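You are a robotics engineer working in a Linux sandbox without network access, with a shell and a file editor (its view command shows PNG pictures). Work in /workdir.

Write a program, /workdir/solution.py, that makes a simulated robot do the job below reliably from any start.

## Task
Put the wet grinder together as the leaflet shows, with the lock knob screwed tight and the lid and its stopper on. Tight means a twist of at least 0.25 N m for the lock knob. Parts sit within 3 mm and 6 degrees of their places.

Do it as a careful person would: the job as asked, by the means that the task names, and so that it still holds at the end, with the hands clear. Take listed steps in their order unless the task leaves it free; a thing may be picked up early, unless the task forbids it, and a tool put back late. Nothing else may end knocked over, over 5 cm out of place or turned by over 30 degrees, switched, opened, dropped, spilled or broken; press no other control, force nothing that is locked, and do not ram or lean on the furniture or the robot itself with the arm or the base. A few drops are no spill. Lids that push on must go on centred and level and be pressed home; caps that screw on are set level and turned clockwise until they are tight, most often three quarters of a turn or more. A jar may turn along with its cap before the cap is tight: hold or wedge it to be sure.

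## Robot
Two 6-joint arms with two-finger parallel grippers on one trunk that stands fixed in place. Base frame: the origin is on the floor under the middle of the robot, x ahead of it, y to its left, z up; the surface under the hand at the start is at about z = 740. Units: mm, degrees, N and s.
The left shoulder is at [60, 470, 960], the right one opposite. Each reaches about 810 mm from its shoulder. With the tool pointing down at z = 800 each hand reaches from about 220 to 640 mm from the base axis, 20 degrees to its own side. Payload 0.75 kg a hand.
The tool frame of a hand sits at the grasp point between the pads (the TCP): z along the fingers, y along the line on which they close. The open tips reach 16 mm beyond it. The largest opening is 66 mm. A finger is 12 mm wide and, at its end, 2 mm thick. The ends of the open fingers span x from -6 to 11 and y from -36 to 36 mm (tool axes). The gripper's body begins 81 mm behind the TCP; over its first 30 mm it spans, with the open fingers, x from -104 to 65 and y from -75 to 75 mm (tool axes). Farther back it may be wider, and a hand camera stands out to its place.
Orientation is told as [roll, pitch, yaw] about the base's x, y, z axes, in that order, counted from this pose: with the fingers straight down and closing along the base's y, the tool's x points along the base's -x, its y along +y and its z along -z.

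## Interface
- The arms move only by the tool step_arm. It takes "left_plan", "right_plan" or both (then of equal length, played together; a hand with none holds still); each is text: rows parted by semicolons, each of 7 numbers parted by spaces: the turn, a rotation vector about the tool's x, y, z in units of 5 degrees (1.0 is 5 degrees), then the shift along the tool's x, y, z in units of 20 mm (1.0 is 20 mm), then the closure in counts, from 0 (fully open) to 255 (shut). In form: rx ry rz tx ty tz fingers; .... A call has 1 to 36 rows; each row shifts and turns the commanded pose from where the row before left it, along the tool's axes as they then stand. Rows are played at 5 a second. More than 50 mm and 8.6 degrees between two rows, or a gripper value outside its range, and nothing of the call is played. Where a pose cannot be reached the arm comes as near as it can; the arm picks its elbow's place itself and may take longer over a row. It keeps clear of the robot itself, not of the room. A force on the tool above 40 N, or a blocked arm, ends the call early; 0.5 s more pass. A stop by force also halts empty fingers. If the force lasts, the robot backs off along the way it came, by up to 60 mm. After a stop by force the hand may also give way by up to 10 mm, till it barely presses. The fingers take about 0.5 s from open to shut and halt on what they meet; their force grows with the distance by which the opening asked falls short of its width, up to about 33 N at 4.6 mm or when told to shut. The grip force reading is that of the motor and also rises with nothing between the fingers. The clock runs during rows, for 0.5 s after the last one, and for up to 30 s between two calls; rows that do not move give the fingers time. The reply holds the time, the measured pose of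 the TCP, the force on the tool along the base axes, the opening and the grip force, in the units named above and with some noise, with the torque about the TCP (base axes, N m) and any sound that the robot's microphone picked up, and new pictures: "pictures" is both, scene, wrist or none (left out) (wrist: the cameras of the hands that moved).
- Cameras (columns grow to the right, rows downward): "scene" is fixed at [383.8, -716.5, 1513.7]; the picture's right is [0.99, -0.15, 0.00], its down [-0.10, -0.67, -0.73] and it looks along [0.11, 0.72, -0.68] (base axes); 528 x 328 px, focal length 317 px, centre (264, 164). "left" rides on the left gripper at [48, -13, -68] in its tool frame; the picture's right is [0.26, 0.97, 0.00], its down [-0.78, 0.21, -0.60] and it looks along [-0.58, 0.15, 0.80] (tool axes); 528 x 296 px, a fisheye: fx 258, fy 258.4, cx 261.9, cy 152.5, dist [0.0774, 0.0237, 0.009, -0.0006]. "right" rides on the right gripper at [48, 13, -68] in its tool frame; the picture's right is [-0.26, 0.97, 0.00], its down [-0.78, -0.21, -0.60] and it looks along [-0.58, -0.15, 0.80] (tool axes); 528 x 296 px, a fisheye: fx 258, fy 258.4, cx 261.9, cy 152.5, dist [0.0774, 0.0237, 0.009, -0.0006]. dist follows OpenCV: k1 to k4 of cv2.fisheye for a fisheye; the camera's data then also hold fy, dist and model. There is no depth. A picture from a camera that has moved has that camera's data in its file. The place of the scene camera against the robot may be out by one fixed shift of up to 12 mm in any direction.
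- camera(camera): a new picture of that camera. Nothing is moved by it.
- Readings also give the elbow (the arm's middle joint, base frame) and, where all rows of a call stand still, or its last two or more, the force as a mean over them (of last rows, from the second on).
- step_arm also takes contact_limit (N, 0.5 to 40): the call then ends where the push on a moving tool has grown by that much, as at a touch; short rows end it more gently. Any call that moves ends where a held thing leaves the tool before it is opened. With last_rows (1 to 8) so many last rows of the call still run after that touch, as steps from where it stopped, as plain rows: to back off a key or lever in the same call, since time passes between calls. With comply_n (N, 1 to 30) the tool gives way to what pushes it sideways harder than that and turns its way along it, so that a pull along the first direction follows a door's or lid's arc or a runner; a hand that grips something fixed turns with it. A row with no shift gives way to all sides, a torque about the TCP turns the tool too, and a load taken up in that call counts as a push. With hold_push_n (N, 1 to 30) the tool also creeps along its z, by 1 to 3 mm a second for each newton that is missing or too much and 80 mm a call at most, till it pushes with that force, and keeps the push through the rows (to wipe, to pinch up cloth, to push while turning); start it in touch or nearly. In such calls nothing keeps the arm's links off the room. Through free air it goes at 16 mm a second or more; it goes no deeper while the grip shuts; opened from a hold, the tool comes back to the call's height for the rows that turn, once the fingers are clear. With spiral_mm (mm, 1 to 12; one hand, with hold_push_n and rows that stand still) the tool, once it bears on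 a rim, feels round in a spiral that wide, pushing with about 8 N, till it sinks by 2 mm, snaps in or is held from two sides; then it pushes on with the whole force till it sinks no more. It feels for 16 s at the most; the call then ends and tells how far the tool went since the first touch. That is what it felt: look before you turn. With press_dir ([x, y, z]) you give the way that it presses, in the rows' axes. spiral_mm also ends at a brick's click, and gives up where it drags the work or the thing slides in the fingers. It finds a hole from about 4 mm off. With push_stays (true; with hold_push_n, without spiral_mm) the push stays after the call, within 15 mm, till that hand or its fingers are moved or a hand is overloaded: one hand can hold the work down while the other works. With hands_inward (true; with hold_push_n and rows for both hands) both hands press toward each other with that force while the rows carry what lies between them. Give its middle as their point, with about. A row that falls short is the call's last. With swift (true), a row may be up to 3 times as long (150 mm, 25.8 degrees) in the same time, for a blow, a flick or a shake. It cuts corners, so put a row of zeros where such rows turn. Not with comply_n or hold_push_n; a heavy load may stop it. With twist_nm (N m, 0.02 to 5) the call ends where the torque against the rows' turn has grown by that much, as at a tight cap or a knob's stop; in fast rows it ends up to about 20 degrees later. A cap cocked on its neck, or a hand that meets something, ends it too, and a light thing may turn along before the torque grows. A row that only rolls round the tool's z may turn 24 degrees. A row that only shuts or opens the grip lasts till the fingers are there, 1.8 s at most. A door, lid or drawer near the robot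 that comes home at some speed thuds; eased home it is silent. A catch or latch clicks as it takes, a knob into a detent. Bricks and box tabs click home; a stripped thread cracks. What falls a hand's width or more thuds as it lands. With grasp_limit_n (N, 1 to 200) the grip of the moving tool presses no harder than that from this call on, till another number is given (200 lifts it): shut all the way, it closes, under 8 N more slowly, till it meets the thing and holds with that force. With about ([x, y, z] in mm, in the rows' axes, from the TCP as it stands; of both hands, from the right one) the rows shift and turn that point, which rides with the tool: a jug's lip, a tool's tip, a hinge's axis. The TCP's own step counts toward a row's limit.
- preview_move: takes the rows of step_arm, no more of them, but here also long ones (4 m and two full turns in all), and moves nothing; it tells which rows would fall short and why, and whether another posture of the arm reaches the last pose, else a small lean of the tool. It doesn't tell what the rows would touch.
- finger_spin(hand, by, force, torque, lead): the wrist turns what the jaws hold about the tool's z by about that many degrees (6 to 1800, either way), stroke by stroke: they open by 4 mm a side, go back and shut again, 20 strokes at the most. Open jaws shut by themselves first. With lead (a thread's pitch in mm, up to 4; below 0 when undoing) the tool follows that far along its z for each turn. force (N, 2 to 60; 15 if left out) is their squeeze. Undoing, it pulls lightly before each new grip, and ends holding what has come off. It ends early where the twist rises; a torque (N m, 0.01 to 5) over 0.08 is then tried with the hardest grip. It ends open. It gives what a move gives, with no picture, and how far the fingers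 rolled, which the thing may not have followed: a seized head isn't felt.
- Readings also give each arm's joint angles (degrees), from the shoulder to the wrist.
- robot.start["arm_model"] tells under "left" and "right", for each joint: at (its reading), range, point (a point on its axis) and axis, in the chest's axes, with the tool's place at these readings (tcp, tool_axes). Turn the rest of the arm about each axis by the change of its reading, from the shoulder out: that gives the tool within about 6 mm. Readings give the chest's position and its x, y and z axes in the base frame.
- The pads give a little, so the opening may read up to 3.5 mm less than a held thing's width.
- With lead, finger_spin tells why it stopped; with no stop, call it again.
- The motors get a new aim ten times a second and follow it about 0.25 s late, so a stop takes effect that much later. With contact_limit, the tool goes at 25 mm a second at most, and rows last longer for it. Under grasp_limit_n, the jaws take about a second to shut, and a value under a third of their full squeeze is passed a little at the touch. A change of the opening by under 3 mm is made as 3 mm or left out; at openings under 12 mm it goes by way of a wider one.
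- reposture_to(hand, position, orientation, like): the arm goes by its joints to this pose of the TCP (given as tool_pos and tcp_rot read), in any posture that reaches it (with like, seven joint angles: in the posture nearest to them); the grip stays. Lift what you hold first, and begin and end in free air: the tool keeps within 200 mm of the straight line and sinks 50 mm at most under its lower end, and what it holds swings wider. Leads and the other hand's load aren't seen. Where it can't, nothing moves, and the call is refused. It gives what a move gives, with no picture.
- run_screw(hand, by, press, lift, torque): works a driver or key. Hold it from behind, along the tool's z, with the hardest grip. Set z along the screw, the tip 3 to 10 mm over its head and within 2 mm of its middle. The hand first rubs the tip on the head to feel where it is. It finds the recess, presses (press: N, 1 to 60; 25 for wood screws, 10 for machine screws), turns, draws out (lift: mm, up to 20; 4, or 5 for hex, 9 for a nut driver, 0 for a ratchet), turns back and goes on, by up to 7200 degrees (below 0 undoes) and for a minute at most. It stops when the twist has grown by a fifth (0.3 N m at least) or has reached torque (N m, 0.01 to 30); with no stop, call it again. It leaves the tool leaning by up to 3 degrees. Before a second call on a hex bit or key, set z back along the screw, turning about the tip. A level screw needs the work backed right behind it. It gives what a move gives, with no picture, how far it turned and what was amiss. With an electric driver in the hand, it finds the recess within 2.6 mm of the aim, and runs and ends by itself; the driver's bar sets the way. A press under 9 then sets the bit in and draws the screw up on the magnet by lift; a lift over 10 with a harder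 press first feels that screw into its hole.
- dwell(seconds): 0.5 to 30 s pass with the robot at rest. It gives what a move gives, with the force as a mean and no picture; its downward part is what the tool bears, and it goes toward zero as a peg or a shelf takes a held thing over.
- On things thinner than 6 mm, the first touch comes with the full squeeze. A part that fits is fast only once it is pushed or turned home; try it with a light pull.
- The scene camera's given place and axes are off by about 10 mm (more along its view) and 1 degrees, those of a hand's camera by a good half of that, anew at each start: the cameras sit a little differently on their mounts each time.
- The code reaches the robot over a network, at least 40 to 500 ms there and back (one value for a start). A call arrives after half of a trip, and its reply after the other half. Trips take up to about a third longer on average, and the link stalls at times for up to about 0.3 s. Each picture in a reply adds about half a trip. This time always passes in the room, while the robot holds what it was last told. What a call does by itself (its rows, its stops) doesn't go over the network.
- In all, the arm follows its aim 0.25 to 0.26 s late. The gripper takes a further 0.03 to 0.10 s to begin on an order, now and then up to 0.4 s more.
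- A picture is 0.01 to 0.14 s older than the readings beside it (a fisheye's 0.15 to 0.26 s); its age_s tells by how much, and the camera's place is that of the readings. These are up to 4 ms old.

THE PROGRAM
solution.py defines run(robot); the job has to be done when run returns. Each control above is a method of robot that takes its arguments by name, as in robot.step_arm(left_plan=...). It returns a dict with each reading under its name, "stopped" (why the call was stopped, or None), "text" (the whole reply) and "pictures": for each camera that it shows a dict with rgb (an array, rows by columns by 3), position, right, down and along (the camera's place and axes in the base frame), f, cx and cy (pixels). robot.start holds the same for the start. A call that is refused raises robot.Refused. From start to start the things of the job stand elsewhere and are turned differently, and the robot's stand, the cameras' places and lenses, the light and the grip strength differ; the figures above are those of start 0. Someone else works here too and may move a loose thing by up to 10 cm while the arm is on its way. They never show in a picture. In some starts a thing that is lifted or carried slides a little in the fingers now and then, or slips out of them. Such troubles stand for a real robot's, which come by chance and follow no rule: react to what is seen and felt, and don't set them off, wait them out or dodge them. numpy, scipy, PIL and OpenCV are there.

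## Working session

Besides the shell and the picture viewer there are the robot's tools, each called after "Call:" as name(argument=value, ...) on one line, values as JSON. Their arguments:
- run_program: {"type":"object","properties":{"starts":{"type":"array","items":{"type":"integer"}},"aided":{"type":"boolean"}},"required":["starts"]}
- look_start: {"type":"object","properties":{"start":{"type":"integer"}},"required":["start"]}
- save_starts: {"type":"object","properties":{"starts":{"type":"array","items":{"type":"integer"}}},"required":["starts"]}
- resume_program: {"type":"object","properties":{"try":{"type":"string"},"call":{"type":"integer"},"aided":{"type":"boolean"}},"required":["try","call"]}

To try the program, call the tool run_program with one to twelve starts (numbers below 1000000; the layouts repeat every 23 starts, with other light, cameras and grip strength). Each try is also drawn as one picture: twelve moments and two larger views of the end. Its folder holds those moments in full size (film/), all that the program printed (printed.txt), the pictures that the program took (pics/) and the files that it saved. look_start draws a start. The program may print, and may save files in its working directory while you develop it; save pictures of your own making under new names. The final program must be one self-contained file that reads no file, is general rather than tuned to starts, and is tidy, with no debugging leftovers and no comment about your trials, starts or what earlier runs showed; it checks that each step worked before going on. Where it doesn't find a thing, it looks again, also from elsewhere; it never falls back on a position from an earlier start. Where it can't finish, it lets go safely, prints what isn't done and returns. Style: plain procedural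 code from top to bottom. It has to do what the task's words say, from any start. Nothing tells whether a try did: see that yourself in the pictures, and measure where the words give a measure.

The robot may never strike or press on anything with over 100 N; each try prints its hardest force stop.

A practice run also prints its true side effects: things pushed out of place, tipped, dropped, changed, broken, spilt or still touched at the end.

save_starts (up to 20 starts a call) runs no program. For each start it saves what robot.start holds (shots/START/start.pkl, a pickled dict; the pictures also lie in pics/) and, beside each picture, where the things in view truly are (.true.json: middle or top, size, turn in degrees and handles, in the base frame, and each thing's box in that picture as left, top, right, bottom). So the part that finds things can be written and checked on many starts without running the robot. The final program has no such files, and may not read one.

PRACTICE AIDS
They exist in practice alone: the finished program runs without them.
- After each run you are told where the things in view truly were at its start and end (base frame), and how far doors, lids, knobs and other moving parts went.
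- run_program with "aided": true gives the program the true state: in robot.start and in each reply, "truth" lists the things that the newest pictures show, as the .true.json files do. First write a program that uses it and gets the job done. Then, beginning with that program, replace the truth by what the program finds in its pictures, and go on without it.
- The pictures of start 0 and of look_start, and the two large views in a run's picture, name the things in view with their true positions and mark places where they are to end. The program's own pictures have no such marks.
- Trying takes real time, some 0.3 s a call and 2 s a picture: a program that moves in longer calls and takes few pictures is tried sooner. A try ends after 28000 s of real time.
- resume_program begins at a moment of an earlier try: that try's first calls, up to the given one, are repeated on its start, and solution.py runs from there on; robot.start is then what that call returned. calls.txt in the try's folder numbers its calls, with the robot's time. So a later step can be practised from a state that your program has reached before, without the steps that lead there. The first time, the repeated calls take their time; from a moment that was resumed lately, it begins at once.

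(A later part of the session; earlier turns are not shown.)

```bash
cd /workdir; cat src/25_shapes.py src/30_camera.py src/40_fitting.py
```

```text
# ---------------------------------------------------------------- shapes

CELL = 0.5


def distance_map(polygon):
    """Signed distances to a polygon on a grid around it."""
    low = polygon.min(0) - 30
    size = ((polygon.max(0) + 30 - low) / CELL).astype(int)
    mask = np.zeros(size[::-1], np.uint8)
    cv2.fillPoly(mask, [((polygon - low) / CELL * 16).round().astype(np.int32)], 1, shift=4)
    outer, inner = (cv2.distanceTransform(m, cv2.DIST_L2, cv2.DIST_MASK_PRECISE) for m in (1 - mask, mask))
    return low, (CELL * (outer - np.maximum(inner - 1, 0))).astype(np.float16)


def look_up(chart, x, y):
    low, image = chart
    u, v = (x - low[0]) / CELL + 0.5, (y - low[1]) / CELL + 0.5
    i, j = u.clip(0, image.shape[1] - 1), v.clip(0, image.shape[0] - 1)
    return image[j.astype(int), i.astype(int)] + 0.8 * CELL * np.hypot(u - i, v - j)


def circle(radii, count=48):
    turns = np.arange(count) * 2 * np.pi / count
    return np.c_[np.cos(turns), np.sin(turns)] * np.reshape(radii, (-1, 1))


def rectangle(x0, x1, y0, y1):
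    return np.array([(x0, y0), (x1, y0), (x1, y1), (x0, y1)], float)


def sweep(colour, outline, profile, hollow=False):
    """A body along z: an outline (None for a turned body) widened by each (offset, z) of a profile."""
    profile = np.array(profile, float)
    ring = circle(0.3) if outline is None else np.array(outline, float)
    sides = unit(np.roll(ring, -1, 0) - ring) @ [[0, -1], [1, 0]]
    mitre = (sides + np.roll(sides, 1, 0)) / (1 + (sides * np.roll(sides, 1, 0)).sum(1))[:, None]
    offsets = profile[:, 0] - 0.3 if outline is None else profile[:, 0]
    corners = np.array([np.c_[ring + max(offset, -0.2 if offset < -90 else offset) * mitre, np.full(len(ring), z)]
                        for offset, z in zip(offsets, profile[:, 1])])
    slopes = unit(np.roll(profile, -1, 0) - profile) @ [[0, -1], [1, 0]]
    faces = np.array([np.c_[outward * sides, np.full(len(ring), upward)] for outward, upward in slopes])
    real = (profile[:, 0] > -90)
    edges = np.r_[np.concatenate([corners, np.roll(corners, -1, 1), faces, np.roll(faces, 1, 0)], -1)[real],
                  np.concatenate([corners, np.roll(corners, -1, 0), faces, np.roll(faces, 1, 1)], -1)[real & np.roll(real, -1)]]
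    edges = edges.reshape(-1, 4, 3)
    if hollow:
        edges[:, 2:] *= np.where(np.abs(edges[:, 2:, 2:]) > 0.5, 1, -1)
    return SimpleNamespace(colour=colour, edges=edges, hollow=hollow, planes=None, profile=distance_map(profile),
                           outline=None if outline is None else distance_map(ring))


def turned(colour, *profile):
    """A turned body from its (radius, z) corners, going outward, up and back."""
    ends = [] if profile[0][0] != 0 else [(-99, profile[-1][1]), (-99, profile[0][1])]
    return sweep(colour, None, [p for p in profile if p[0] != 0] + ends)


def prism(colour, outline, z0, z1, hollow=False):
    return sweep(colour, outline, [(0, z0), (0, z1), (-99, z1), (-99, z0)], hollow)


def block_corners(sections):
    return np.array([[(x, y, z) for x, y in rectangle(x0, x1, y0, y1)] for z, x0, x1, y0, y1 in sections])


def block(sections, spacing, pose=np.eye(4)):
    """A convex body from its cross-sections (z, x0, x1, y0, y1)."""
    rings = apply(pose, block_corners(sections))
    planes = np.unique(ConvexHull(rings.reshape(-1, 3)).equations.round(5), axis=0)
    lines = [line for a, b in zip(rings, rings[1:]) for line in zip(a, b)]
    for a, b in zip(rings, rings[1:]):
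        for ring in np.linspace(a, b, int(abs(a[0, 2] - b[0, 2]) / spacing) + 2):
            lines += zip(ring, np.roll(ring, -1, 0))
    edges = []
    for a, b in lines:
        heights = planes[:, :3] @ (a + b) / 2 + planes[:, 3]
        touching = planes[heights > heights.max() - 0.01, :3]
        edges.append((a, b, touching[0], touching[-1]))
    return SimpleNamespace(colour="any", edges=edges, hollow=False, planes=planes)


def local_distance(shape, points):
    x, y, z = apply(shape.laid, points).T
    result = np.full(len(x), 999.0)
    for body in shape.bodies:
        if body.planes is not None:
            away = (points @ body.planes[:, :3].T + body.planes[:, 3]).max(1)
        else:
            away = look_up(body.profile, np.hypot(x, y) if body.outline is None else look_up(body.outline, x, y), z)
        result = np.maximum(result, -away) if body.hollow else np.minimum(result, away)
    return result


def make_shape(bodies, spacing, laid=np.eye(4)):
    """Joins bodies and lists points along their edges, each with its tangent and its two faces' normals."""
    rows, colours = [], []
    for body in bodies:
        for a, b, n, m in body.edges:
            count = int(norm(b - a) / spacing) + 1
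            rows += [(a + (b - a) * (k + 0.5) / count, (b - a) / count, n, m) for k in range(count)]
            colours += [body.colour] * count
    rows = np.array(rows) @ laid[:3, :3]
    rows[:, 0] += inv(laid)[:3, 3]
    shape = SimpleNamespace(bodies=bodies, laid=laid)
    outside = local_distance(shape, rows[:, 0] + 1.2 * unit(rows[:, 2] + rows[:, 3])) > 0.1
    shape.points, shape.steps, shape.normals = rows[outside, 0], rows[outside, 1], rows[outside, 2:]
    shape.colours = np.array(colours)[outside]
    shape.sharp = (shape.normals[:, 0] * shape.normals[:, 1]).sum(1) < 0.75
    shape.middle = (shape.points.min(0) + shape.points.max(0)) / 2
    shape.radius = norm(shape.points - shape.middle).max()
    farthest_first = shape.points[np.argsort(-norm(shape.points - shape.middle))]
    shape.skin = farthest_first[np.unique((farthest_first / (1.8 * spacing)).round(), axis=0, return_index=True)[1]]
    return shape


FINGER = ((16, -2, 8.5, 0, 1.5), (-45, -19, 24, 0, 24), (-75, -28, 24, 0, 28))
FINGER_OUTLINE = ((16, -1.7, 8.4, 0, 0.1), (-36, -11.8, 20.7, -0.3, 17.8))
PALM = (((-75, -30, 8, -77, 77), (-97, -30, 8, -77, 77)), ((-97, -40, 25, -40, 40), (-215, -40, 40, -40, 40)),
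        ((-95, -120, -30, -30, 30), (-137, -120, -30, -30, 30)), ((-66, 30, 65, -32, 32), (-100, 8, 65, -32, 32)))


def make_shapes():
    """The robot's hand and the grinder's parts. A part's origin is under its middle; a roller's is its stone's middle."""
    turns = np.arange(48) * np.pi / 24
    squircle = circle(100 / (np.abs(np.cos(turns)) ** 5 + np.abs(np.sin(turns)) ** 5) ** 0.2)
    channel = np.array([(16.3, -16.3), (16.3, -14.2), (31.5, -14.2), (31.5, -8.2), (27.5, -8.2), (27.5, -12.1), (16.3, -12.1),
                        (16.3, 12.1), (27.5, 12.1), (27.5, 8.2), (31.5, 8.2), (31.5, 14.2), (16.3, 14.2)])
    quarters = [rz(-90 * k)[:2, :2] for k in range(4)]
    lips = [prism("cream", rectangle(27.5, 31.5, *ys) @ turn, 0, 58.7) for turn in quarters for ys in ((-12, -6), (6, 12))]
    blade = [(7.6, 22), (16, 22), (16, 0), (72, 0), (78, 6), (78, 68), (72, 74), (7.6, 74)]
    racks = [prism("any", rectangle(x - 2, x + 2, y - 16, y + 16), 8, 12) for x in (-92, -51) for y in (9, 114)]
    racks += [prism("any", rectangle(x - 8, x + 8, -137, -93), 8, 21) for x in (-100, -40)]
    shapes = {
        "finger": make_shape([block(FINGER, 6)], 4),
        "jaws": make_shape([block(FINGER_OUTLINE, 99, pose) for pose in finger_poses(np.eye(4), FULL_OPENING)], 1),
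        "palm": make_shape([block(sections, 16) for sections in PALM], 10),
        "forearm": make_shape([block(((-30, -45, 45, -45, 45), (FOREARM + 20, -40, 40, -40, 40)), 40)], 25),
        "board": make_shape([prism("mat", rectangle(-135, 135, -165, 165), 0, 8)], 12),
        "racks": make_shape(racks, 12),
        "mat": make_shape([prism("mat", rectangle(-233, 233, -125, 125), 0, 8)], 12),
        "leaflet": make_shape([block(((0, 0, 300, -210, 210), (260, 149, 151, -210, 210)), 300)], 15),
        "base": make_shape([sweep("red", squircle, [(21, 8), (23.3, 13), (21.5, 108), (12, 126.5), (2, 130.5), (-99, 130.5), (-99, 8)]),
                            prism("clear", 1.14 * squircle, 0, 9), turned("any", (0, 130), (78, 130), (78, 138), (0, 138))], 8),
        "post": make_shape([turned("any", (0, 138), (7.4, 138), (7.4, 212.5), (3.8, 213), (3.8, 269), (0, 269)),
                            prism("any", rectangle(-6.25, 6.25, -4, 4), 211, 228.3)], 2),
        "drum": make_shape([turned("any", (8.5, 0), (104, 0), (104, 90), (107, 94), (106, 95.5), (102.5, 95.5), (102, 17.3), (94, 17.4),
                                   (13, 17.3), (13, 74.5), (8.5, 74.5))], 6),
        "holder": make_shape([prism("cream", np.concatenate([channel @ turn for turn in quarters]), 0, 62)] + lips
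                             + [prism("any", rectangle(-6.8, 6.8, -4.5, 4.5), 45, 62.01, hollow=True)], 3),
        "roller": make_shape([turned("stone", (0, -25), (31, -25), (33.7, -22), (33.7, 22), (31, 25), (0, 25)),
                              turned("any", (0, 24), (5, 24), (5, 34.5), (8.6, 34.5), (8.6, 41.3), (0, 41.3)),
                              turned("cream", (0, -26.5), (11, -26.5), (11, -24), (0, -24))], 3, ry(-90)),
        "wiper": make_shape([prism("teal", blade, -2.5, 2.5), prism("teal", rectangle(0, 7.6, 22, 74), -8.7, 8.7)], 3, rx(-90)),
        "plate": make_shape([turned("cream", (4.3, 0), (30.8, 0), (30.8, 4), (14, 5.5), (14, 16), (4.3, 16))], 3),
        "ring": make_shape([turned("orange", (4.3, 0), (11.9, 0), (11.9, 12), (4.3, 12))], 2),
        "knob": make_shape([prism("black", circle(18.5 + 1.05 * np.cos(6 * turns) + 0.15 * np.cos(12 * turns)), 9.5, 22.3),
                            turned("black", (4, 0), (10, 0), (10, 11), (4, 11)), turned("black", (0, 21), (17, 21), (17, 24), (0, 24))], 2),
        "lid": make_shape([turned("red", (99.5, 7.5), (107.5, 7.5), (107.5, 10.7), (99.5, 10.7)),
                           turned("clear", (0, 0), (99, 0), (99, 50), (90, 60), (23, 70), (0, 70)),
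                           turned("red", (19.5, 69.5), (24.2, 69.5), (24.2, 88), (19.5, 88))], 6),
        "stopper": make_shape([turned("red", (0, 0), (18, 0), (19, 11), (24, 11), (24, 13.5), (9, 15), (9, 29), (0, 29))], 3),
    }
    shapes["jaws"].sharp[:] = shapes["knob"].sharp[:] = False
    return shapes


def kind_of(name):
    return name.split()[0]


def shape_of(name):
    return state.shapes[kind_of(name)]


MIRROR = np.diag([1.0, -1.0, 1.0, 1.0])


def finger_poses(tool, opening):
    return [tool @ side @ shift(y=opening / 2) for side in (np.eye(4), MIRROR)]


def arm_things(hand, q, opening):
    """The forearm, the palm and the two fingers as (shape, pose)."""
    arm = state.arms[hand]
    fore, tool = (arm.stand @ link for link in links(hand, q + arm.errors[:6])[1:])
    tool = tool @ arm.jaws
    return ([(state.shapes["forearm"], fore), (state.shapes["palm"], tool)]
            + [(state.shapes["finger"], pose) for pose in finger_poses(tool, opening)])


def distance(things, points, reach=30.0):
    """Distance from each point to the nearest of the (shape, pose) things; beyond reach it is only a bound."""
    result = np.full(len(points), reach)
    for shape, pose in things:
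        near = np.flatnonzero(norm(points - apply(pose, shape.middle)) < shape.radius + reach)
        if len(near):
            result[near] = np.minimum(result[near], local_distance(shape, apply(inv(pose), points[near])))
    return result


# ---------------------------------------------------------------- cameras

def make_view(hand, picture):
    """A hand camera's picture with the joint angles at which it was taken."""
    q = state.arms[hand].q
    view = SimpleNamespace(hand=hand, q=q, pose=true_camera(hand, q), rgb=picture["rgb"],
                           focal=np.array([picture["f"], picture["fy"]]), dist=np.array(picture["dist"]),
                           centre=np.array([picture["cx"], picture["cy"]]),
                           hands={h: (arm.q, arm.opening) for h, arm in state.arms.items()},
                           held={h: (name, grasp.copy()) for h, (name, grasp) in state.held.items()})
    view.clear = np.pad(~finger_mask(view, 3)[1:-1, 1:-1], 1).astype(np.float32)
    return view


def project(view, points):
    """Pixels of points given in the base frame."""
    p = (np.asarray(points, float) - view.pose[:3, 3]) @ view.pose[:3, :3]
    r = norm(p[..., :2]) + 1e-9
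    t = np.arctan2(r, p[..., 2])
    bent = t * np.polyval(np.r_[view.dist[::-1], 1.0], np.minimum(t * t, 2.0))
    return p[..., :2] * (bent / r)[..., None] * view.focal + view.centre


def camera_rays(view, pixels):
    """Unit rays in the camera's own frame."""
    p = (np.asarray(pixels, float) - view.centre) / view.focal
    r = norm(p) + 1e-9
    t = np.linspace(0, 1.4, 300)
    t = np.interp(r, t * np.polyval(np.r_[view.dist[::-1], 1.0], t * t), t)
    return np.concatenate([p * (np.sin(t) / r)[..., None], np.cos(t)[..., None]], -1)


def rays(view, pixels):
    return camera_rays(view, pixels) @ view.pose[:3, :3].T


def in_picture(view, pixels, border=2.0):
    height, width = view.rgb.shape[:2]
    return ((pixels >= border) & (pixels <= np.array([width, height]) - 1 - border)).all(-1)


def sample(image, pixels):
    """Interpolated picture values at any array of pixels."""
    flat = np.asarray(pixels, np.float32).reshape(-1, 2)
    padded = np.zeros((len(flat) // 1024 * 1024 + 1024, 2), np.float32)
    padded[:len(flat)] = flat
    values = cv2.remap(image, padded.reshape(-1, 1024, 2), None, cv2.INTER_LINEAR, borderMode=cv2.BORDER_REPLICATE)
    return values.reshape((-1,) + image.shape[2:])[:len(flat)].reshape(np.shape(pixels)[:-1] + image.shape[2:])


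def finger_mask(view, margin):
    """True where the camera's own fingers may cover the picture."""
    mask = np.zeros(view.rgb.shape[:2], np.uint8)
    tool = view.pose @ inv(lens(view.hand))
    for pose in finger_poses(tool, view.hands[view.hand][1]):
        corners = apply(pose, block_corners(FINGER))
        cuts = [np.linspace(a, b, 10) for a, b in zip(corners, corners[1:])]
        cuts = project(view, np.concatenate(cuts))
        for a, b in zip(cuts, cuts[1:]):
            cv2.fillConvexPoly(mask, cv2.convexHull(np.r_[a, b].round().astype(np.int32)), 1)
    return cv2.dilate(mask, cv2.getStructuringElement(cv2.MORPH_ELLIPSE, (2 * margin + 1,) * 2)) > 0


# ---------------------------------------------------------------- colours

def hues(hand, rgb):
    """Red and blue against green as logarithms, without the camera's cast, and the brightness."""
    rgb = np.asarray(rgb, np.float32) + 6
    tint = state.arms[hand].tint
    return np.log(rgb[..., 0] / rgb[..., 1]) - tint[0], np.log(rgb[..., 2] / rgb[..., 1]) - tint[1], rgb.max(-1) - 6


def balance_colours(views):
    """Takes each camera's cast from the commonest hue of the table's wood."""
    spots = np.stack(np.meshgrid(np.arange(280, 780, 8), np.arange(-700, 700, 8), TABLE), -1).reshape(-1, 3)
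    for hand in HANDS:
        seen = [(view, project(view, spots)) for view in views if view.hand == hand]
        rgb = np.concatenate([sample(view.rgb, pixels[sample(view.clear, pixels) > 0.9]) for view, pixels in seen])
        off = np.transpose(hues(hand, rgb[is_wood(rgb) & (rgb[:, 0] < 240)])[:2]) - (0.33, -0.47)
        cast = np.zeros(2)
        for width in np.geomspace(0.15, 0.06, 12):
            cast = np.average(off, 0, np.exp(-0.5 * (norm(off - cast) / width) ** 2) + 1e-12)
        state.arms[hand].tint = state.arms[hand].tint + cast


def between(value, low, high, soft):
    return np.clip(np.minimum(value - low, high - value) / soft + 0.5, 0, 1)


def likeness(colour, hand, rgb):
    """From 0 to 1: how well pixels suit a named colour."""
    red, blue, light = hues(hand, rgb)
    if colour == "red":
        return between(red + 1.2 * np.minimum(blue, 0), 0.32, 9, 0.2) * between(blue, -0.3, 0.7, 0.15)
    if colour == "orange":
        glare = 0.6 * between(light, 250, 999, 6) * between(blue, -9, -0.33, 0.1)
        return np.maximum(glare, between(red - 0.5 * blue, 0.78, 9, 0.15) * between(blue, -9, -0.4, 0.2) * between(light, 90, 999, 30))
    if colour == "teal":
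        return between(red, -9, -0.35, 0.2) * between(blue, -0.45, 0.12, 0.1)
    if colour == "mat":
        return between(blue - red, 0.22, 9, 0.12) * between(blue, 0.08, 9, 0.06)
    if colour == "wood":
        return between(red, 0.1, 0.62, 0.06) * between(blue, -0.9, -0.17, 0.08) * between(light, 45, 250, 10)
    plain = between(red, -0.1, 0.19, 0.08) * between(blue, -0.33, 0.08, 0.08)
    if colour == "cream":
        return plain * between(light, 110, 999, 50)
    if colour == "black":
        gloss = np.clip(70 - light, 0, 40) / 80
        return between(light, -99, 120, 60) * between(red, -0.35, 0.3 + gloss, 0.15) * between(blue, -0.45 - gloss, 0.3, 0.15)
    return plain


# ---------------------------------------------------------------- fitting shapes to pictures

def surroundings(view, without=()):
    """What may hide things in a picture: the parts, the fingers and the other arm."""
    poses = dict(state.poses)
    poses.update({name: true_tool(hand, view.hands[hand][0]) @ grasp for hand, (name, grasp) in view.held.items()})
    things = [(shape_of(name), pose) for name, pose in poses.items() if name not in without]
    for hand, (q, opening) in view.hands.items():
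        if hand != view.hand or "jaws" not in without:
            things += arm_things(hand, q, opening)[2 if hand == view.hand else 0:]
    return things


def unhidden(things, points, eye):
    """Which points have a free line of sight to the eye."""
    way, length = unit(eye - points), norm(eye - points)
    gone, free, active = np.full(len(points), 1.5), np.ones(len(points), bool), np.arange(len(points))
    middle, spread = points.mean(0), norm(points - points.mean(0)).max()
    line = np.linspace(middle, eye, 12)
    things = [(s, pose) for s, pose in things if norm(line - apply(pose, s.middle)).min() < s.radius + spread + 20]
    while len(active):
        away = distance(things, points[active] + way[active] * gone[active, None], 60.0)
        free[active[away < -0.3]] = False
        gone[active] += np.maximum(away, 0.8 + 0.04 * gone[active])
        active = active[free[active] & (gone[active] < length[active] - 10)]
    return free


def visible_edges(shape, pose, view, things):
    """Points on the outlines and creases that a picture shows, with the way outward from each in the picture."""
    eye = view.pose[:3, 3]
    facing = (shape.normals * (apply(inv(pose), eye) - shape.points)[:, None]).sum(-1) > 0
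    outline = facing[:, 0] != facing[:, 1]
    index = np.flatnonzero((outline | (facing[:, 0] & shape.sharp)) & (shape.colours != "clear"))
    index = index[in_picture(view, project(view, apply(pose, shape.points[index])), 4)]
    if len(index):
        index = index[unhidden(things + [(shape, pose)], apply(pose, shape.points[index] + 0.3 * shape.normals[index].sum(1)), eye)]
    points = apply(pose, shape.points[index])
    pixels = project(view, points)
    along = (project(view, points + 0.1 * shape.steps[index] @ pose[:3, :3].T) - pixels) * 10
    across = unit(along) @ [[0, -1], [1, 0]]
    bulge = project(view, points + 0.1 * shape.normals[index].sum(1) @ pose[:3, :3].T) - pixels
    across *= np.where((bulge * across).sum(1) < 0, -1, 1)[:, None]
    return SimpleNamespace(points=points, pixels=pixels, across=across, outline=outline[index], colours=shape.colours[index],
                           weights=np.minimum(norm(along), 5) / 5 * np.where(outline[index], 1, 0.6))


def edge_peaks(view, edges, offsets):
    """How strongly the picture shows an edge of the right colour at each offset across each point."""
    along = edges.across @ [[0, -1], [1, 0]]
    places = edges.pixels[:, None] + edges.across[:, None] * offsets[:, None]
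    image = view.rgb.astype(np.float32)
    rgb = np.mean([sample(image, places + k * along[:, None]) for k in (-2, -1, 0, 1, 2)], 0)
    change = np.roll(rgb, -2, 1) - np.roll(rgb, 2, 1)
    grey = change.mean(-1)
    slope = np.hypot(grey * np.where(edges.colours == "stone", 0.12, 1)[:, None], 1.2 * norm(change - grey[..., None]))
    peaks = (slope > np.roll(slope, 1, 1)) & (slope >= np.roll(slope, -1, 1)) & in_picture(view, places)
    peaks[:, :4] = peaks[:, -4:] = False
    rival = cv2.dilate(slope.astype(np.float32), np.ones((1, 11), np.uint8))
    strength = peaks * slope ** 2 / (slope ** 2 + 100) * slope / (rival + 1e-6)
    for colour in set(edges.colours) - {"any"}:
        rows = edges.colours == colour
        suits = likeness(colour, view.hand, rgb[rows])
        inner, outer = np.roll(suits, 4, 1), np.roll(suits, -4, 1)
        strength[rows] *= 0.1 + 0.9 * np.where(edges.outline[rows, None], inner * (1 - 0.5 * outer), np.minimum(inner, outer))
    return strength.astype(np.float32)


def spread_peaks(peaks, width):
    """Gives each peak a bell of this width in samples."""
    reach = int(2.5 * width) + 1
    padded = np.pad(peaks, ((0, 0), (reach, reach)))
    return np.max([padded[:, reach + k:reach + k + peaks.shape[1]] * np.float32(np.exp(-0.5 * (k / width) ** 2))
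                   for k in range(-reach, reach + 1)], 0)


def nudge(pose, centre, change):
    """Shifts a pose and turns it about a point, both along the outer axes."""
    return frame(centre) @ twist(change) @ frame(-centre) @ pose


def fit(name, pose, views, spread, carrier=None, rounds=3, pivot=None):
    """Fits a part's pose to pictures, starting within about spread (3 shifts, 3 turns) of it.

    With a carrier, the pose is taken in that hand's tool frame. Returns the pose and the share of its edges found.
    """
    shape, spread = shape_of(name), np.array(spread, float) + 1e-6
    frames = [true_tool(carrier, view.hands[carrier][0]) if carrier else np.eye(4) for view in views]
    things = [surroundings(view, [name]) for view in views]
    random, total, share = np.random.default_rng(0), np.zeros(6), 0.0
    for stage in range(rounds):
        search = spread * (1, 0.35, 0.1, 0.1)[stage]
        centre = apply(pose, shape.middle if pivot is None else pivot)
        slopes, found = [], []
        for view, outer, others in zip(views, frames, things):
            edges = visible_edges(shape, outer @ pose, view, others)
            if len(edges.points) > 3:
                moved = [apply(outer @ nudge(np.eye(4), centre, step) @ inv(outer), edges.points) for step in np.eye(6) * 0.01]
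                slopes.append(((project(view, np.array(moved)) - edges.pixels) * edges.across).sum(-1).T * 100)
                found.append((view, edges))
        if not found:
            return pose, 0.0
        slopes, weights = np.concatenate(slopes), np.concatenate([edges.weights for _, edges in found])
        reach = int(np.clip(2.2 * np.percentile(norm(slopes * search), 80) + 5, 6, 45))
        offsets = np.arange(-reach, reach + 0.1, 0.5)
        peaks = np.concatenate([edge_peaks(view, edges, offsets) for view, edges in found])
        rows, change = np.arange(len(peaks)), np.zeros(6)
        few = rows[::len(rows) // 500 + 1]
        for scale, count in ((1, 1500), (0.4, 400), (0.15, 300))[min(stage, 2):]:
            bells = spread_peaks(peaks[few], max(2.0, 0.7 * scale * np.median(norm(slopes * spread))))
            tries = change + np.r_[np.zeros((1, 6)), random.normal(size=(count, 6))] * spread * scale
            columns = (2 * (tries @ slopes[few].T + reach) + 0.5).clip(0, len(offsets) - 1).astype(int)
            score = bells[np.arange(len(few)), columns] @ weights[few] / weights[few].sum()
            change = tries[np.argmax(score - 0.004 * (((total + tries) / spread) ** 2).sum(1))]
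        for width in (1.5, 1.2, 1.0, 0.8, 0.8, 0.8):
            pull = peaks * np.exp(-0.5 * ((offsets - (slopes @ change)[:, None]) / width) ** 2)
            target = pull @ offsets / (pull.sum(1) + 1e-9)
            weighted = slopes.T * weights * pull.max(1) * 0.3
            change = np.linalg.solve(weighted @ slopes + np.diag(spread ** -2), weighted @ target - total / spread ** 2)
        pose, total = nudge(pose, centre, change), total + change
        share = float(pull.max(1) @ weights / (weights.sum() + 3))
    return pose, share
```

```bash
cd /workdir; cat src/55_travel.py src/60_survey.py; grep -n "def strain" -A32 src/50_planning.py
```

```text
# ---------------------------------------------------------------- travelling and looking

MARGIN = 25.0
LEVERS = np.array([10.0, 11.0, 8.0, 4.0, 4.0, 2.0])


def room(hand, q, things):
    """How far the arm is from the things, the trunk and the bounds of its work space."""
    moving = carried(hand, q)
    x, y, z = np.array([apply(moving[1][1], (0, 0, depth)) for depth in (0, -HAND_LENGTH)]).T
    return min(gap(moving, things), x.min() - NEAREST + MARGIN, 780 - np.abs(y).max(), 1500 - z.max())


def righted(hand, q, allowed):
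    """Joint angles changed so that a heavy part, which would swing in the fingers, leans no more than allowed."""
    if not state.arms[hand].load:
        return q
    tool = true_tool(hand, q)
    axis = tool[:3, :3] @ state.arms[hand].up
    return joints_for(hand, nudge(tool, tool[:3, 3], np.r_[0, 0, 0, unit(np.cross(axis, UP)) * max(0, angle(axis, UP) - allowed)]))


def way_between(hand, a, b):
    """Joint angles along the straight way from a to b."""
    allowed = max(angle(true_tool(hand, q)[:3, :3] @ state.arms[hand].up, UP) for q in (a, b)) + 2
    return np.array([righted(hand, q, allowed) for q in np.linspace(a, b, int(norm((b - a) * LEVERS) / 20) + 2)])


def passable(hand, a, b, things, ends, widening):
    """Whether the way between two sets of joint angles keeps its margin, which may shrink toward tight ends."""
    way = way_between(hand, a, b)
    if slack(way).min() < min(0, slack(a), slack(b)) - 0.1 or np.abs(np.diff(way, axis=0)).max() > 15:
        return False
    if not all(can_lift(hand, q) for q in way[np.maximum.accumulate(way[:, 1]) - way[:, 1] > 1.5] if state.arms[hand].load):
        return False
    for k in np.argsort(np.arange(len(way)) * 0.618 % 1)[::-1]:
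        needed = min([MARGIN] + [free - 1.5 + widening * norm((way[k] - end) * LEVERS) for end, free in ends])
        if room(hand, way[k], things) < needed:
            return False
    return True


def route(hand, goal, widening, count):
    """Corners of a free way to these joint angles, or None; count places are tried as corners."""
    start, things = state.arms[hand].q, obstacles(hand)
    ends = [(start, max(room(hand, start, things), -3)), (goal, room(hand, goal, things))]
    if ends[1][1] < 1:
        return None
    if passable(hand, start, goal, things, ends, widening):
        return [start, goal]
    nodes = []
    for q in (start, goal):
        tool = true_tool(hand, q)
        nodes += [joints_for(hand, pose) for z in (30, 70, 130, 200) for pose in (raised(tool, z), tool @ shift(z=-z))]
        nodes += [q - (0, up, out, 0, 0, 0) for up, out in ((8, 0), (20, 0), (35, 0), (20, -15), (40, -30))]
    for share, width in state.random.uniform((-0.2, 0.2), (1.2, 1.3), (count, 2)):
        nodes.append(start + np.clip(share, 0, 1) * (goal - start) + width * state.random.normal((0, -18, 5, 0, 0, 0), (15, 14, 18, 12, 20, 15)))
    nodes = [righted(hand, q, 1) for q in nodes]
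    nodes = [start, goal] + [q for q in nodes if slack(q) > 1 and room(hand, q, things) > min(MARGIN, ends[0][1], ends[1][1])]
    lengths, checked = norm((np.array(nodes)[:, None] - nodes) * LEVERS), set()
    lengths += 40 + count * (lengths / 400) ** 2
    while len(checked) < 1.5 * count:
        before = dijkstra(lengths, indices=1, return_predecessors=True)[1]
        if before[0] < 0:
            break
        chain = [0]
        while chain[-1] != 1:
            chain.append(before[chain[-1]])
        for a, b in zip(chain, chain[1:]):
            if (a, b) not in checked:
                checked.add((a, b))
                if not passable(hand, nodes[a], nodes[b], things, ends, widening):
                    lengths[a, b] = lengths[b, a] = np.inf
                    break
        else:
            return [nodes[k] for k in chain]
    return None


def travel(hand, *poses):
    """Takes the tool to the first of the poses to which there is a free way."""
    arm, goals = state.arms[hand], [joints_for(hand, pose) for pose in poses]
    steady(hand)
    for (widening, count), goal in product(((0.08, 90), (0.01, 90), (0.01, 400)), goals):
        corners = slack(goal) >= 0 and route(hand, goal, widening, count)
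        if corners:
            way = np.concatenate([way_between(hand, a, b) for a, b in zip(corners, corners[1:])])
            if follow(hand, timed(hand, way, 0.6 if arm.load else 1))["stopped"] or np.abs(arm.q - goal).max() > 6:
                relax(hand)
                state.tried.append(true_tool(hand, goal))
                raise Trouble("the %s arm was stopped on its way" % hand)
            return
    state.tried += poses
    raise Trouble("no free way for the %s arm" % hand)


def park(hand):
    place = (300, -SENSE[hand] * 400, 1080)
    if norm(tool_pose(hand)[:3, 3] - place) > 20:
        travel(hand, pointing(place, bearing(hand, place), 5))


def pictures(*hands):
    """New pictures from the cameras of these hands, at rest."""
    reply = play({hand: [state.arms[hand].aim] * 2 for hand in hands}, pictures="wrist")
    return [make_view(hand, reply["pictures"][hand]) for hand in hands]


def viewpoints(hand, points, direction, away, things):
    """The best tool poses from which the camera sees the points, from about so far away and about along a direction."""
    middle, eye, sight = np.mean(points, 0), lens(hand)[:3, 3], unit((-0.42, -0.12 * SENSE[hand], 0.9))
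    turns = np.array([pointing(middle, bearing(hand, middle) + azimuth, lean, spin) for azimuth in range(-90, 91, 15)
                      for lean in range(0, 106, 15) for spin in range(-150, 151, 30)])
    scales = np.array([1.0, 1.25, 1.6, 2.1])
    tools = np.concatenate([turns @ frame(-eye - away * scale * sight) for scale in scales])
    costs = 0.5 * strain(hand, tools) + np.repeat(3 * (scales - 1), len(turns))
    costs += (angle(tools[:, :3, :3] @ sight, direction) / 20) ** 2 + norm((joints_for(hand, tools) - state.arms[hand].q) * LEVERS) / 1500
    found = []
    for k in np.argsort(costs)[:1500]:
        if np.isinf(costs[k]) or len(found) > 40 or (len(found) > 3 and costs[k] > min(found)[0]):
            break
        if room(hand, joints_for(hand, tools[k]), things) > MARGIN:
            found.append((costs[k] + 12 * (1 - unhidden(things, points, apply(tools[k], eye)).mean()), k))
    return [tools[k] for _, k in sorted(found)[:4]]


def line_of_sight(azimuth, dip):
    return (rz(azimuth) @ ry(dip))[:3, 0]


def look(hand, points, direction, away):
    travel(hand, *viewpoints(hand, points, direction, away, obstacles(hand)))
    return pictures(hand)[0]


# ---------------------------------------------------------------- surveying the table

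SURVEY = {  # place of the tool, direction of its lean from the arm's own, lean, spin
    LEFT: [((300, 330, 1090), 0, 5, 0), ((330, 520, 980), -10, 10, 60), ((330, 540, 940), 30, 25, 140),
           ((480, 440, 1000), 35, 20, 70), ((520, 440, 960), -35, 35, -20), ((620, 380, 960), -30, 50, -110),
           ((450, 400, 1000), 0, 0, -160), ((380, 330, 1060), -40, 25, -130), ((420, 200, 1090), 20, 10, -60),
           ((480, 180, 1080), 30, 45, 10), ((440, 60, 1080), -10, 35, 60), ((330, 190, 1090), 0, 5, 20),
           ((300, 300, 1030), -10, 10, 30)],
    RIGHT: [((300, -330, 1050), 0, 5, 0), ((330, -520, 960), 10, 10, -60), ((330, -500, 920), -30, 25, -140),
            ((480, -420, 960), -35, 20, -70), ((520, -420, 920), 35, 35, 20), ((620, -340, 940), 30, 50, 110),
            ((450, -350, 960), 0, 0, 160), ((380, -300, 1000), 40, 25, 130), ((520, -240, 1040), -20, 10, 60),
            ((620, -220, 1020), -10, 45, -10), ((440, -220, 1030), 10, 25, -60), ((320, -240, 980), 10, 5, -50),
            ((290, -110, 990), 0, 10, 70)],
}
THINGS = ("board", "mat", "leaflet", "base", "drum", "lid", "roller 1", "roller 2", "wiper 1", "wiper 2", "holder",
          "plate", "stopper", "knob", "ring")


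def survey():
    """Takes pictures of the table with both hands, from above all that stands on it."""
    views = []
    for stations in zip(*SURVEY.values()):
        paths = {}
        for hand, (place, azimuth, lean, spin) in zip(SURVEY, stations):
            goal = joints_for(hand, pointing(place, bearing(hand, place) + azimuth, lean, spin))
            paths[hand] = timed(hand, [state.arms[hand].aim, goal])
        count = max(map(len, paths.values()))
        if play({hand: path + path[-1:] * (count - len(path)) for hand, path in paths.items()})["stopped"]:
            raise Trouble("an arm was stopped while looking round")
        views += pictures(*HANDS)
    return views


def turn_to_vents(pose, views):
    """The base's pose turned so that its x axis, along which the post's flat lies, runs through the vents."""
    y, z = np.meshgrid(np.arange(-26, 27, 2.0), np.arange(28, 82.0))
    patch, evidence = np.dstack([np.full_like(y, 122), y, z]), np.zeros(2)
    for quarter in range(4):
        face = apply(pose @ rz(90 * quarter), patch)
        for view in views:
            way, pixels = view.pose[:3, 3] - face[27, 13], project(view, face)
            sharpness = unit(way) @ (pose @ rz(90 * quarter))[:3, 0] * view.focal[0] / norm(way)
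            if sharpness > 0.35 and sample(view.clear, pixels).min() > 0.9:
                rows = sample(view.rgb.astype(np.float32), pixels).mean(1)
                light = np.log(rows.sum(1) + 30)
                ripple = np.std((light - np.convolve(light, np.ones(9) / 9, "same"))[5:-5])
                red = np.percentile(likeness("red", view.hand, rows), 70)
                evidence[quarter % 2] += sharpness ** 2 * np.clip(red * ripple / 0.03 - 1, -1, 1)
    return pose if evidence[0] > evidence[1] else pose @ rz(90)


def note(name, pose):
    state.poses[name] = pose
    if name == "base":
        state.poses.update({"post": pose}, **{part: pose @ seat for part, seat in state.mounted.items()})
    if name == "board":
        state.poses["racks"] = pose
    if name == "leaflet":
        state.poses["leaflet 2"], state.poses["leaflet 3"] = pose @ shift(y=-200), pose @ shift(y=200)


def nearer_hand(point):
    return LEFT if point[1] > 0 else RIGHT


def look_around(point, away, turn=0):
    """Pictures of a place from three sides."""
    hand = nearer_hand(point)
    park(other(hand))
    set_grip(hand, OPEN)
    spots = np.c_[circle(60, 8), np.zeros(8)] + point
    return [look(hand, spots, line_of_sight(bearing(hand, point) + turn + azimuth, 60), away) for azimuth in (-100, 20, 140)]


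def find(name, views):
    """Finds a thing in the pictures; where they leave a doubt it looks closer, and then all over the table."""
    places = [(x, y, TABLE + 30) for y in (-250, 0, 400) for x in (380, 620)]
    state.poses.pop(name, None)
    for attempt in range(5):
        pose, share = search(name, views)
        if share > SIGNS[kind_of(name)][4] - 0.04 * (attempt + 1):
            return note(name, turn_to_vents(pose, views) if name == "base" else pose)
        if attempt % 2 == 0 and share > 0.15:
            views = views + look_around(apply(pose, shape_of(name).middle), 150 + shape_of(name).radius, 40 * attempt)
        else:
            views = [view for place in places for view in look_around(np.array(place), 280, 40 * attempt)]
    raise Trouble("the %s was not found" % name)


def find_again(name):
    """Looks for a part that has moved or fallen, and at the things near it, which it may have pushed."""
    place = state.lost[name]
    views = look_around(place, 200 + shape_of(name).radius)
    for near in [near for near in THINGS if near in state.poses and near not in ("leaflet", "base", "mat", *state.mounted)]:
        pose, clear = state.poses[near], SIGNS[kind_of(near)][4]
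        if local_distance(shape_of(near), apply(inv(pose), [place]))[0] < 120:
            pose, share = fit(near, pose, views, looseness(near, pose, 5))
            if share < 0.6 * clear:
                pose, share = search(near, views)
            if share > 0.75 * clear:
                note(near, pose)
    find(name, views)


def take_stock():
    """Calibrates both arms and their cameras, and finds everything on the table."""
    views = survey()
    calibrate(views)
    balance_colours(views)
    find_jaws(views)
    state.table_edge = table_edge(views)
    doubtful = []
    for name in THINGS:
        pose, share = search(name, views)
        if share > 0:
            note(name, turn_to_vents(pose, views) if name == "base" else pose)
        if share < SIGNS[kind_of(name)][4] - 0.04 and name not in ("board", "mat", "leaflet"):
            doubtful.append(name)
    for name in doubtful:
        find(name, views)


80:def strain(hand, tools):
81-    """How awkward each tool pose is for the arm; infinite where it cannot be reached."""
82-    q = joints_for(hand, tools)
83-    cost = (np.maximum(0, 68 - q[..., 2]) / 22) ** 2 + (q[..., 3] / 60) ** 2 + ((q[..., 4] - 70) / 70) ** 2 + (q[..., 5] / 140) ** 4
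84-    cost += (np.maximum(0, 34 - q[..., 2]) / 4) ** 2 + np.maximum(0, 1.5 - slack(q) / 5) ** 2
85-    for failed in state.tried:
86-        cost += 6 * (norm(tools[..., :3, 3] - failed[:3, 3]) < 25) * (np.abs(tools - failed)[..., :3, :3].max((-1, -2)) < 0.3)
87-    wrist = tools[..., 0, 3] - HAND_LENGTH * tools[..., 0, 2]
88-    return np.where((slack(q) > 1) & (wrist > NEAREST + 10), cost, np.inf)
89-
90-
91-def raised(poses, height):
92-    return poses + (shift(z=height) - np.eye(4))
93-
94-
95-def way_off(tools):
96-    """The way up and off a part, square to the line on which the fingers close."""
97-    return unit(UP - tools[..., :3, 1] * tools[..., 2:3, 1])
98-
99-
100-def backed(tools, height):
101-    moved = tools.copy()
102-    moved[..., :3, 3] += height * way_off(tools)
103-    return moved
104-
105-
106-def grip_costs(hand, name, poses, rise):
107-    """Cost of each grip at each pose of a part, if the arm can also raise it from there."""
108-    grips = grips_of(name)
109-    tools = np.array(poses)[:, None] @ np.array([grip.tool for grip in grips])
110-    costs = (strain(hand, tools) + strain(hand, backed(tools, rise))) / 2 + [grip.cost for grip in grips] + (tools[..., 2, 1] / 0.4) ** 2
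111-    if name == "knob" and hand == LEFT:
112-        costs[:, [angle(grip.tool[:3, 2], -UP) > 1 for grip in grips]] += 3
```

```bash
cd /workdir; sed -n 1,79p src/50_planning.py; sed -n 112,282p src/50_planning.py
```

```text
# ---------------------------------------------------------------- planning

ALL_ROUND = range(0, 360, 20)
GRIPS = {  # the pinch, its z toward the hand; directions of lean, width, depth for the fingertips, angles of lean, cost
    "post": [(shift(z=156), (-20, 0, 20), 15, 10, (30, 40, 50, 60), 0)],
    "drum": [(shift(z=54), ALL_ROUND, 26, 24, (20, 25), 0)],
    "lid": [(shift(z=80), ALL_ROUND, 48.4, 7.5, range(-10, 41, 10), 0)],
    "stopper": [(shift(z=23), ALL_ROUND, 18, 6.5, range(-30, 51, 10), 0),
                (shift(z=4) @ rx(180), ALL_ROUND, 37, 5.5, range(-30, 31, 15), 4)],
    "plate": [(shift(z=11.5), ALL_ROUND, 28, 4.8, range(-30, 51, 10), 0)],
    "ring": [(shift(z=7), ALL_ROUND, 23.8, 5.3, range(-40, 61, 10), 0)],
    "knob": [(shift(z=16), ALL_ROUND, 38.5, 8, range(-50, 61, 10), 0)],
    "holder": [(rz(turn) @ shift(27, 0, 56), (0, 180), 28.4, 26, range(-40, 71, 10), 0) for turn in range(0, 360, 90)]
              + [(rz(turn) @ shift(26, 0, 28) @ ry(90), (0, 180), 28.4, 7, range(-45, 46, 15), 4) for turn in range(0, 360, 90)],
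    "roller": [(shift(z=23), (90, 270), 50, 9, range(-40, 41, 10), 0),
               (shift(38) @ ry(90), ALL_ROUND, 17.2, 9, range(-30, 31, 15), 4)],
    "wiper": [(shift(u, 0, 62), (0, 180), 5, 62, range(-45, 46, 15), u / 30) for u in (35, 45)]
             + [(shift(66, 0, z), (90 + 90 * side,), 5, z, side * np.arange(30, 91, 15), 1) for z in (36, 48, 60) for side in (-1, 1)]
             + [(shift(3.8, 0, 48) @ rx(side) @ shift(z=2), (0, 180), 52, 6, range(-30, 31, 15), 4) for side in (-90, 90)],
}
ROUND = ("drum", "lid", "stopper", "plate", "ring", "knob")
HOVER = 50.0
NEAREST = 160.0
STAND = (190.0, 845.0)  # the arms keep out of the space that is both behind this x and under this z


def other(hand):
    return RIGHT if hand == LEFT else LEFT


def standing(without=()):
    return [(shape_of(name), pose) for name, pose in state.poses.items() if name not in without]


def carried(hand, q):
    """The arm's bodies and the part that it holds."""
    things = arm_things(hand, q, state.arms[hand].opening)
    if hand in state.held:
        name, grasp = state.held[hand]
        things.append((shape_of(name), true_tool(hand, q) @ grasp))
    return things


def obstacles(hand):
    """What the arm must keep clear of: the things on the table, the other arm and what that holds."""
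    return standing() + carried(other(hand), state.arms[other(hand)].q)


def gap(moving, things, reach=30.0):
    """The least distance between the moving (shape, pose) bodies and the things, the table or the robot's stand."""
    points = np.concatenate([apply(pose, shape.skin) for shape, pose in moving])
    low, high = points.min(0), points.max(0)
    middles = [apply(pose, shape.middle) for shape, pose in things]
    near = [thing for thing, middle in zip(things, middles) if norm(middle - middle.clip(low, high)) < thing[0].radius + reach]
    return min(distance(near, points, reach).min(), low[2] - TABLE, (points[:, ::2] - STAND).max(1).min())


def hand_things(tool, opening):
    return [(state.shapes["palm"], tool)] + [(state.shapes["finger"], pose) for pose in finger_poses(tool, opening)]


def grips_of(name):
    """The ways to hold a part: the tool's pose in the part's frame before and after closing, the width, and a cost."""
    kind = kind_of(name)
    if kind not in state.grips:
        state.grips[kind] = []
        for pinch, azimuths, width, depth, leans, cost in GRIPS[kind]:
            for azimuth, lean, skew in product(azimuths, leans, (0, -15, 15) if kind == "holder" else (0,)):
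                beyond = (depth - 5.2 * abs(np.sin(np.radians(lean)))) / max(np.cos(np.radians(lean)), 0.1)
                pads = shift(-0.5 if kind == "knob" else -3.2, 0, min(beyond, 5 if skew else 10) - 16)
                tool, closed = (pinch @ pointing((0, 0, 0), azimuth + turn, lean) @ pads for turn in (skew, 0))
                skin = np.concatenate([apply(pose, shape.skin) for shape, pose in hand_things(tool, width + 6 + abs(skew) / 3)])
                if local_distance(shape_of(name), skin).min() > 0.5:
                    extra = (lean / (90 if kind in ("wiper", "post") else 30)) ** 2 + abs(skew) / 2
                    state.grips[kind].append(SimpleNamespace(tool=tool, closed=closed, width=width, cost=cost + extra,
                                                             up=pinch[:3, 2] @ closed[:3, :3]))
    return state.grips[kind]


        costs[:, [angle(grip.tool[:3, 2], -UP) > 1 for grip in grips]] += 3
    smooth = np.abs(joints_for(hand, tools) - joints_for(hand, backed(tools, rise))).max(-1) < 60
    return np.where(smooth & (np.abs(tools[..., 2, 1]) < 0.85) & (tools[..., 2, 2] < 0.2), costs, np.inf)


def crowding(hand, tool, width, things, rise):
    """Cost for coming close to things on the way down to a tool pose, and the opening to come with."""
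    for spare, cost in ((24, 0), (14, 0.7), (8, 2)):
        opening = min(width + spare, FULL_OPENING)
        bodies = [arm_things(hand, joints_for(hand, backed(tool, z)), opening) for z in (0, 0.4 * rise, rise)]
        body = min(gap(arm[:2], things, 20) for arm in bodies)
        if body < 6:
            break
        tips = gap(bodies[0][2:], things, 6)
        higher = min(gap([(shape, frame(z * way_off(tool)) @ pose) for shape, pose in bodies[0][2:]], things, 6) for z in (5, 0.4 * rise, rise))
        if tips > 0.5 and higher > 2.5:
            return cost + ((20 - body) / 8) ** 2 + ((6 - higher) / 2.5) ** 2, opening
    return np.inf, FULL_OPENING


def twins_of(name, pose):
    """Poses in which a part is the same as in this one."""
    kind = kind_of(name)
    turns = ALL_ROUND if kind in ROUND else (0, 180) if kind == "holder" else (0,)
    return [pose @ rx(turn) for turn in (-12, 0, 12)] if kind == "roller" else [pose @ rz(turn) for turn in turns]


def plan_carry(hand, name, start, goals, rise, tries=60):
    """The best grip for taking a part from start to one of the goals, with its cost, or None."""
    things, grips = standing([name]), grips_of(name)
    costs = grip_costs(hand, name, [start], HOVER) + grip_costs(hand, name, goals, rise)
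    best, known = None, {}
    for k, g in zip(*np.unravel_index(np.argsort(costs, None), costs.shape)):
        if not costs[k, g] < (best.cost if best else np.inf) or tries <= 0:
            break
        if g not in known:
            known[g], tries = crowding(hand, start @ grips[g].tool, grips[g].width, things, HOVER), tries - 1
        if costs[k, g] + known[g][0] < (best.cost if best else np.inf):
            at_goal, tries = crowding(hand, goals[k] @ grips[g].tool, grips[g].width, things, rise), tries - 1
            cost = costs[k, g] + known[g][0] + at_goal[0]
            if cost < (best.cost if best else np.inf):
                best = SimpleNamespace(cost=cost, grip=grips[g], goal=goals[k], opening=known[g][1], release=at_goal[1])
    return best


def free_spots(name):
    """Level, free places on the table between the arms, the handiest first; the plate may also lie across a roller's chocks."""
    skin, things = shape_of(name).skin, standing((name, "board", "racks", "mat"))
    foot, radius = norm(skin[skin[:, 2] < 5, :2]).max() + 5, norm(skin[:, :2]).max()
    racks = [(shape_of("racks"), state.poses["racks"])] if "racks" in state.poses else []
    level = [np.r_[apply(pose, (-71.5, y, 0))[:2], MAT + 4] for _, pose in racks for y in (9, 114) if name == "plate"]
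    for x, y in product(np.arange(max(state.table_edge + 12, STAND[0] + 35) + foot, 560, 8), range(-230, 200, 6)):
        heights = support(np.c_[circle(foot, 16) + (x, y), np.zeros(16)])
        if np.ptp(heights) == 0 and distance(racks, np.array([[x, y, MAT + 2]]), 99).min() > foot + 3:
            level.append(np.array([x, y, heights[0]]))
    costs = {}
    for k, spot in enumerate(level):
        far = np.array([norm((spot - SHOULDER[hand])[:2]) for hand in HANDS])
        free = distance(things, spot + np.outer((10, 40, 70), UP), 150).min() - radius
        if free > 14 and far.max() < 730:
            costs[k] = (np.maximum(0, far - 520) ** 2).sum() / 60 ** 2 + (max(0, 80 - free) / 30) ** 2 + (max(0, 300 - spot[0]) / 30) ** 2
    chosen = []
    for k in sorted(costs, key=costs.get):
        if all(norm(level[k] - spot) > 22 for spot in chosen):
            chosen.append(level[k])
    return chosen


def plan_relay(name, goals, rise):
    """A place where the right hand can put a part down and the left hand can take it on to a goal."""
    turns = range(0, 180, 15) if name == "holder" else (0,)
    start = state.poses[name]
    onward, fetch = grip_costs(LEFT, name, goals, rise).min(0), grip_costs(RIGHT, name, [start], HOVER)
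    places = [frame(spot) @ rz(turn) for spot in free_spots(name)[:20] for turn in turns]
    bounds = [(onward + grip_costs(LEFT, name, [place], HOVER)).min() + (fetch + grip_costs(RIGHT, name, twins_of(name, place), HOVER)).min()
              for place in places]
    best, tried = None, 0
    for k in np.argsort(bounds):
        if not bounds[k] < (best.total - 1 if best else np.inf) or (best and tried > 12):
            break
        tried += 1
        second = plan_carry(LEFT, name, places[k], goals, rise, 14)
        first = second and plan_carry(RIGHT, name, start, twins_of(name, places[k]), HOVER, 30)
        if first and first.cost + second.cost < (best.total if best else np.inf):
            best = SimpleNamespace(total=first.cost + second.cost, give=first, take=None)
    return best


def handy_grips(hand, name, poses, rise, count):
    """The best few grips for a part at one of the poses."""
    things, grips, found = standing([name]), grips_of(name), {}
    costs = grip_costs(hand, name, poses, rise)
    for k, g in zip(*np.unravel_index(np.argsort(costs, None)[:90], costs.shape)):
        if np.isfinite(costs[k, g]) and g not in found and len(found) < count:
            cost, opening = crowding(hand, poses[k] @ grips[g].tool, grips[g].width, things, rise)
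            if np.isfinite(cost):
                found[g] = SimpleNamespace(cost=costs[k, g] + cost, grip=grips[g], goal=poses[k], opening=opening, release=opening)
    return list(found.values())


def hands_apart(give, take, width):
    """The least gap between two hands on one part, as the one comes and the other leaves."""
    wide, backs = min(width + 22, FULL_OPENING), [shift(z=-back) for back in (0, 20, 45)]
    cases = [(hand_things(give @ back, wide), hand_things(take, width)) for back in backs]
    cases += [(hand_things(take @ back, wide), hand_things(give, width)) for back in backs]
    return min(distance(still, np.concatenate([apply(pose, shape.skin) for shape, pose in moving])).min() for moving, still in cases)


def meeting_place(name, give, take):
    """The cost and the pose of a part at which both arms can hold it by these tool poses."""
    rest = frame(rotation=state.poses[name][:3, :3])
    turns = np.array([rz(yaw) @ ry(tilt) @ rz(spin) for yaw in range(0, 360, 20) for tilt in (0, 30, 60, 90)
                      for spin in range(0, 360 if tilt else 1, 45)])
    poses = np.concatenate([shift(x, y, z) @ turns for x in (300, 380) for y in (-110, -30) for z in (940, 1040)])
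    poses = poses @ rz(-heading(rest[:3, 1])) @ rest
    costs = sum(strain(hand, poses @ tool @ shift(z=-back)) for hand, tool in ((RIGHT, give), (LEFT, take)) for back in (0, HOVER)) / 2
    costs += (angle(poses[:, :3, :3] @ rest[2, :3], UP) / (20 if toppled(rest) and kind_of(name) == "roller" else 50)) ** 2
    things = standing([name])
    for k in np.argsort(costs)[:40]:
        if np.isfinite(costs[k]):
            right, left = ([arm_things(hand, joints_for(hand, poses[k] @ tool @ shift(z=-back)), FULL_OPENING) for back in (0, HOVER)]
                           for hand, tool in ((RIGHT, give), (LEFT, take)))
            if min([gap(arm, things, 40) for arm in right + left] + [gap(right[0][:1], left[0], 40), gap(left[0][:1], right[0], 40)]) > 35:
                return costs[k], poses[k]
    return np.inf, None


def plan_handover(name, goals, rise):
    """The right hand's grip from which the left can best take a part on to a goal, and where they meet."""
    gives = handy_grips(RIGHT, name, [state.poses[name]], HOVER, 50)
    twins = [rx(turn) for turn in range(-120, 121, 30)] if kind_of(name) == "roller" else [np.eye(4)]
    pairs = []
    for give, take, twin in product(gives, handy_grips(LEFT, name, goals, rise, 20), twins):
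        if 55 < angle(give.grip.tool[:3, 2], (twin @ take.grip.tool)[:3, 2]) < 150:
            pairs.append((give.cost + take.cost, give, take, twin))
    best, tried = None, 0
    for cost, give, take, twin in sorted(pairs, key=lambda pair: pair[0]):
        if best and (tried > 25 or cost > best.total):
            break
        apart = hands_apart(give.grip.tool, twin @ take.grip.tool, take.grip.width)
        if apart > 5:
            more, place = meeting_place(name, give.grip.tool, twin @ take.grip.tool)
            cost, tried = cost + more + (max(0, 15 - apart) / 4) ** 2, tried + 1
            if cost < (best.total if best else np.inf):
                best = SimpleNamespace(total=cost, give=give, take=take, twin=twin, place=place)
    return best


def plan_transfer(name, goals, rise):
    """How the right hand can best bring a part over: by way of the table, or from hand to hand."""
    relay = None if kind_of(name) in ("roller", "wiper") else plan_relay(name, goals, rise)
    handover = plan_handover(name, goals, rise) if relay is None or name == "holder" else None
    return min(filter(None, (relay, handover)), key=lambda plan: plan.total, default=None)


def plan_drag():
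    """How far to draw the base toward the left arm, which cannot reach over the post from above where it stands."""
    base, shape = state.poses["base"], shape_of("base")
    outline = apply(base, np.r_[shape.skin, shape.skin[shape.skin[:, 2] < 14] * (1, 1, 0.3)])
    things = standing(("base", "post"))
    free, choices = distance(things, outline).min(), []
    for slant in range(-40, 21, 5):
        for length in range(0, 240, 6):
            step = -length * line_of_sight(bearing(LEFT, base[:3, 3]) - slant, 0)
            if distance(things, outline + step).min() < min(9, free - 0.5) or base[0, 3] + step[0] < state.table_edge + 140:
                break
            far = norm((base[:3, 3] + step - SHOULDER[LEFT])[:2])
            choices.append(((max(0, far - 490) / 15) ** 2 + (slant / 20) ** 2 + length / 40, step))
    return min(choices, key=lambda choice: choice[0], default=(0, np.zeros(3)))[1]
```

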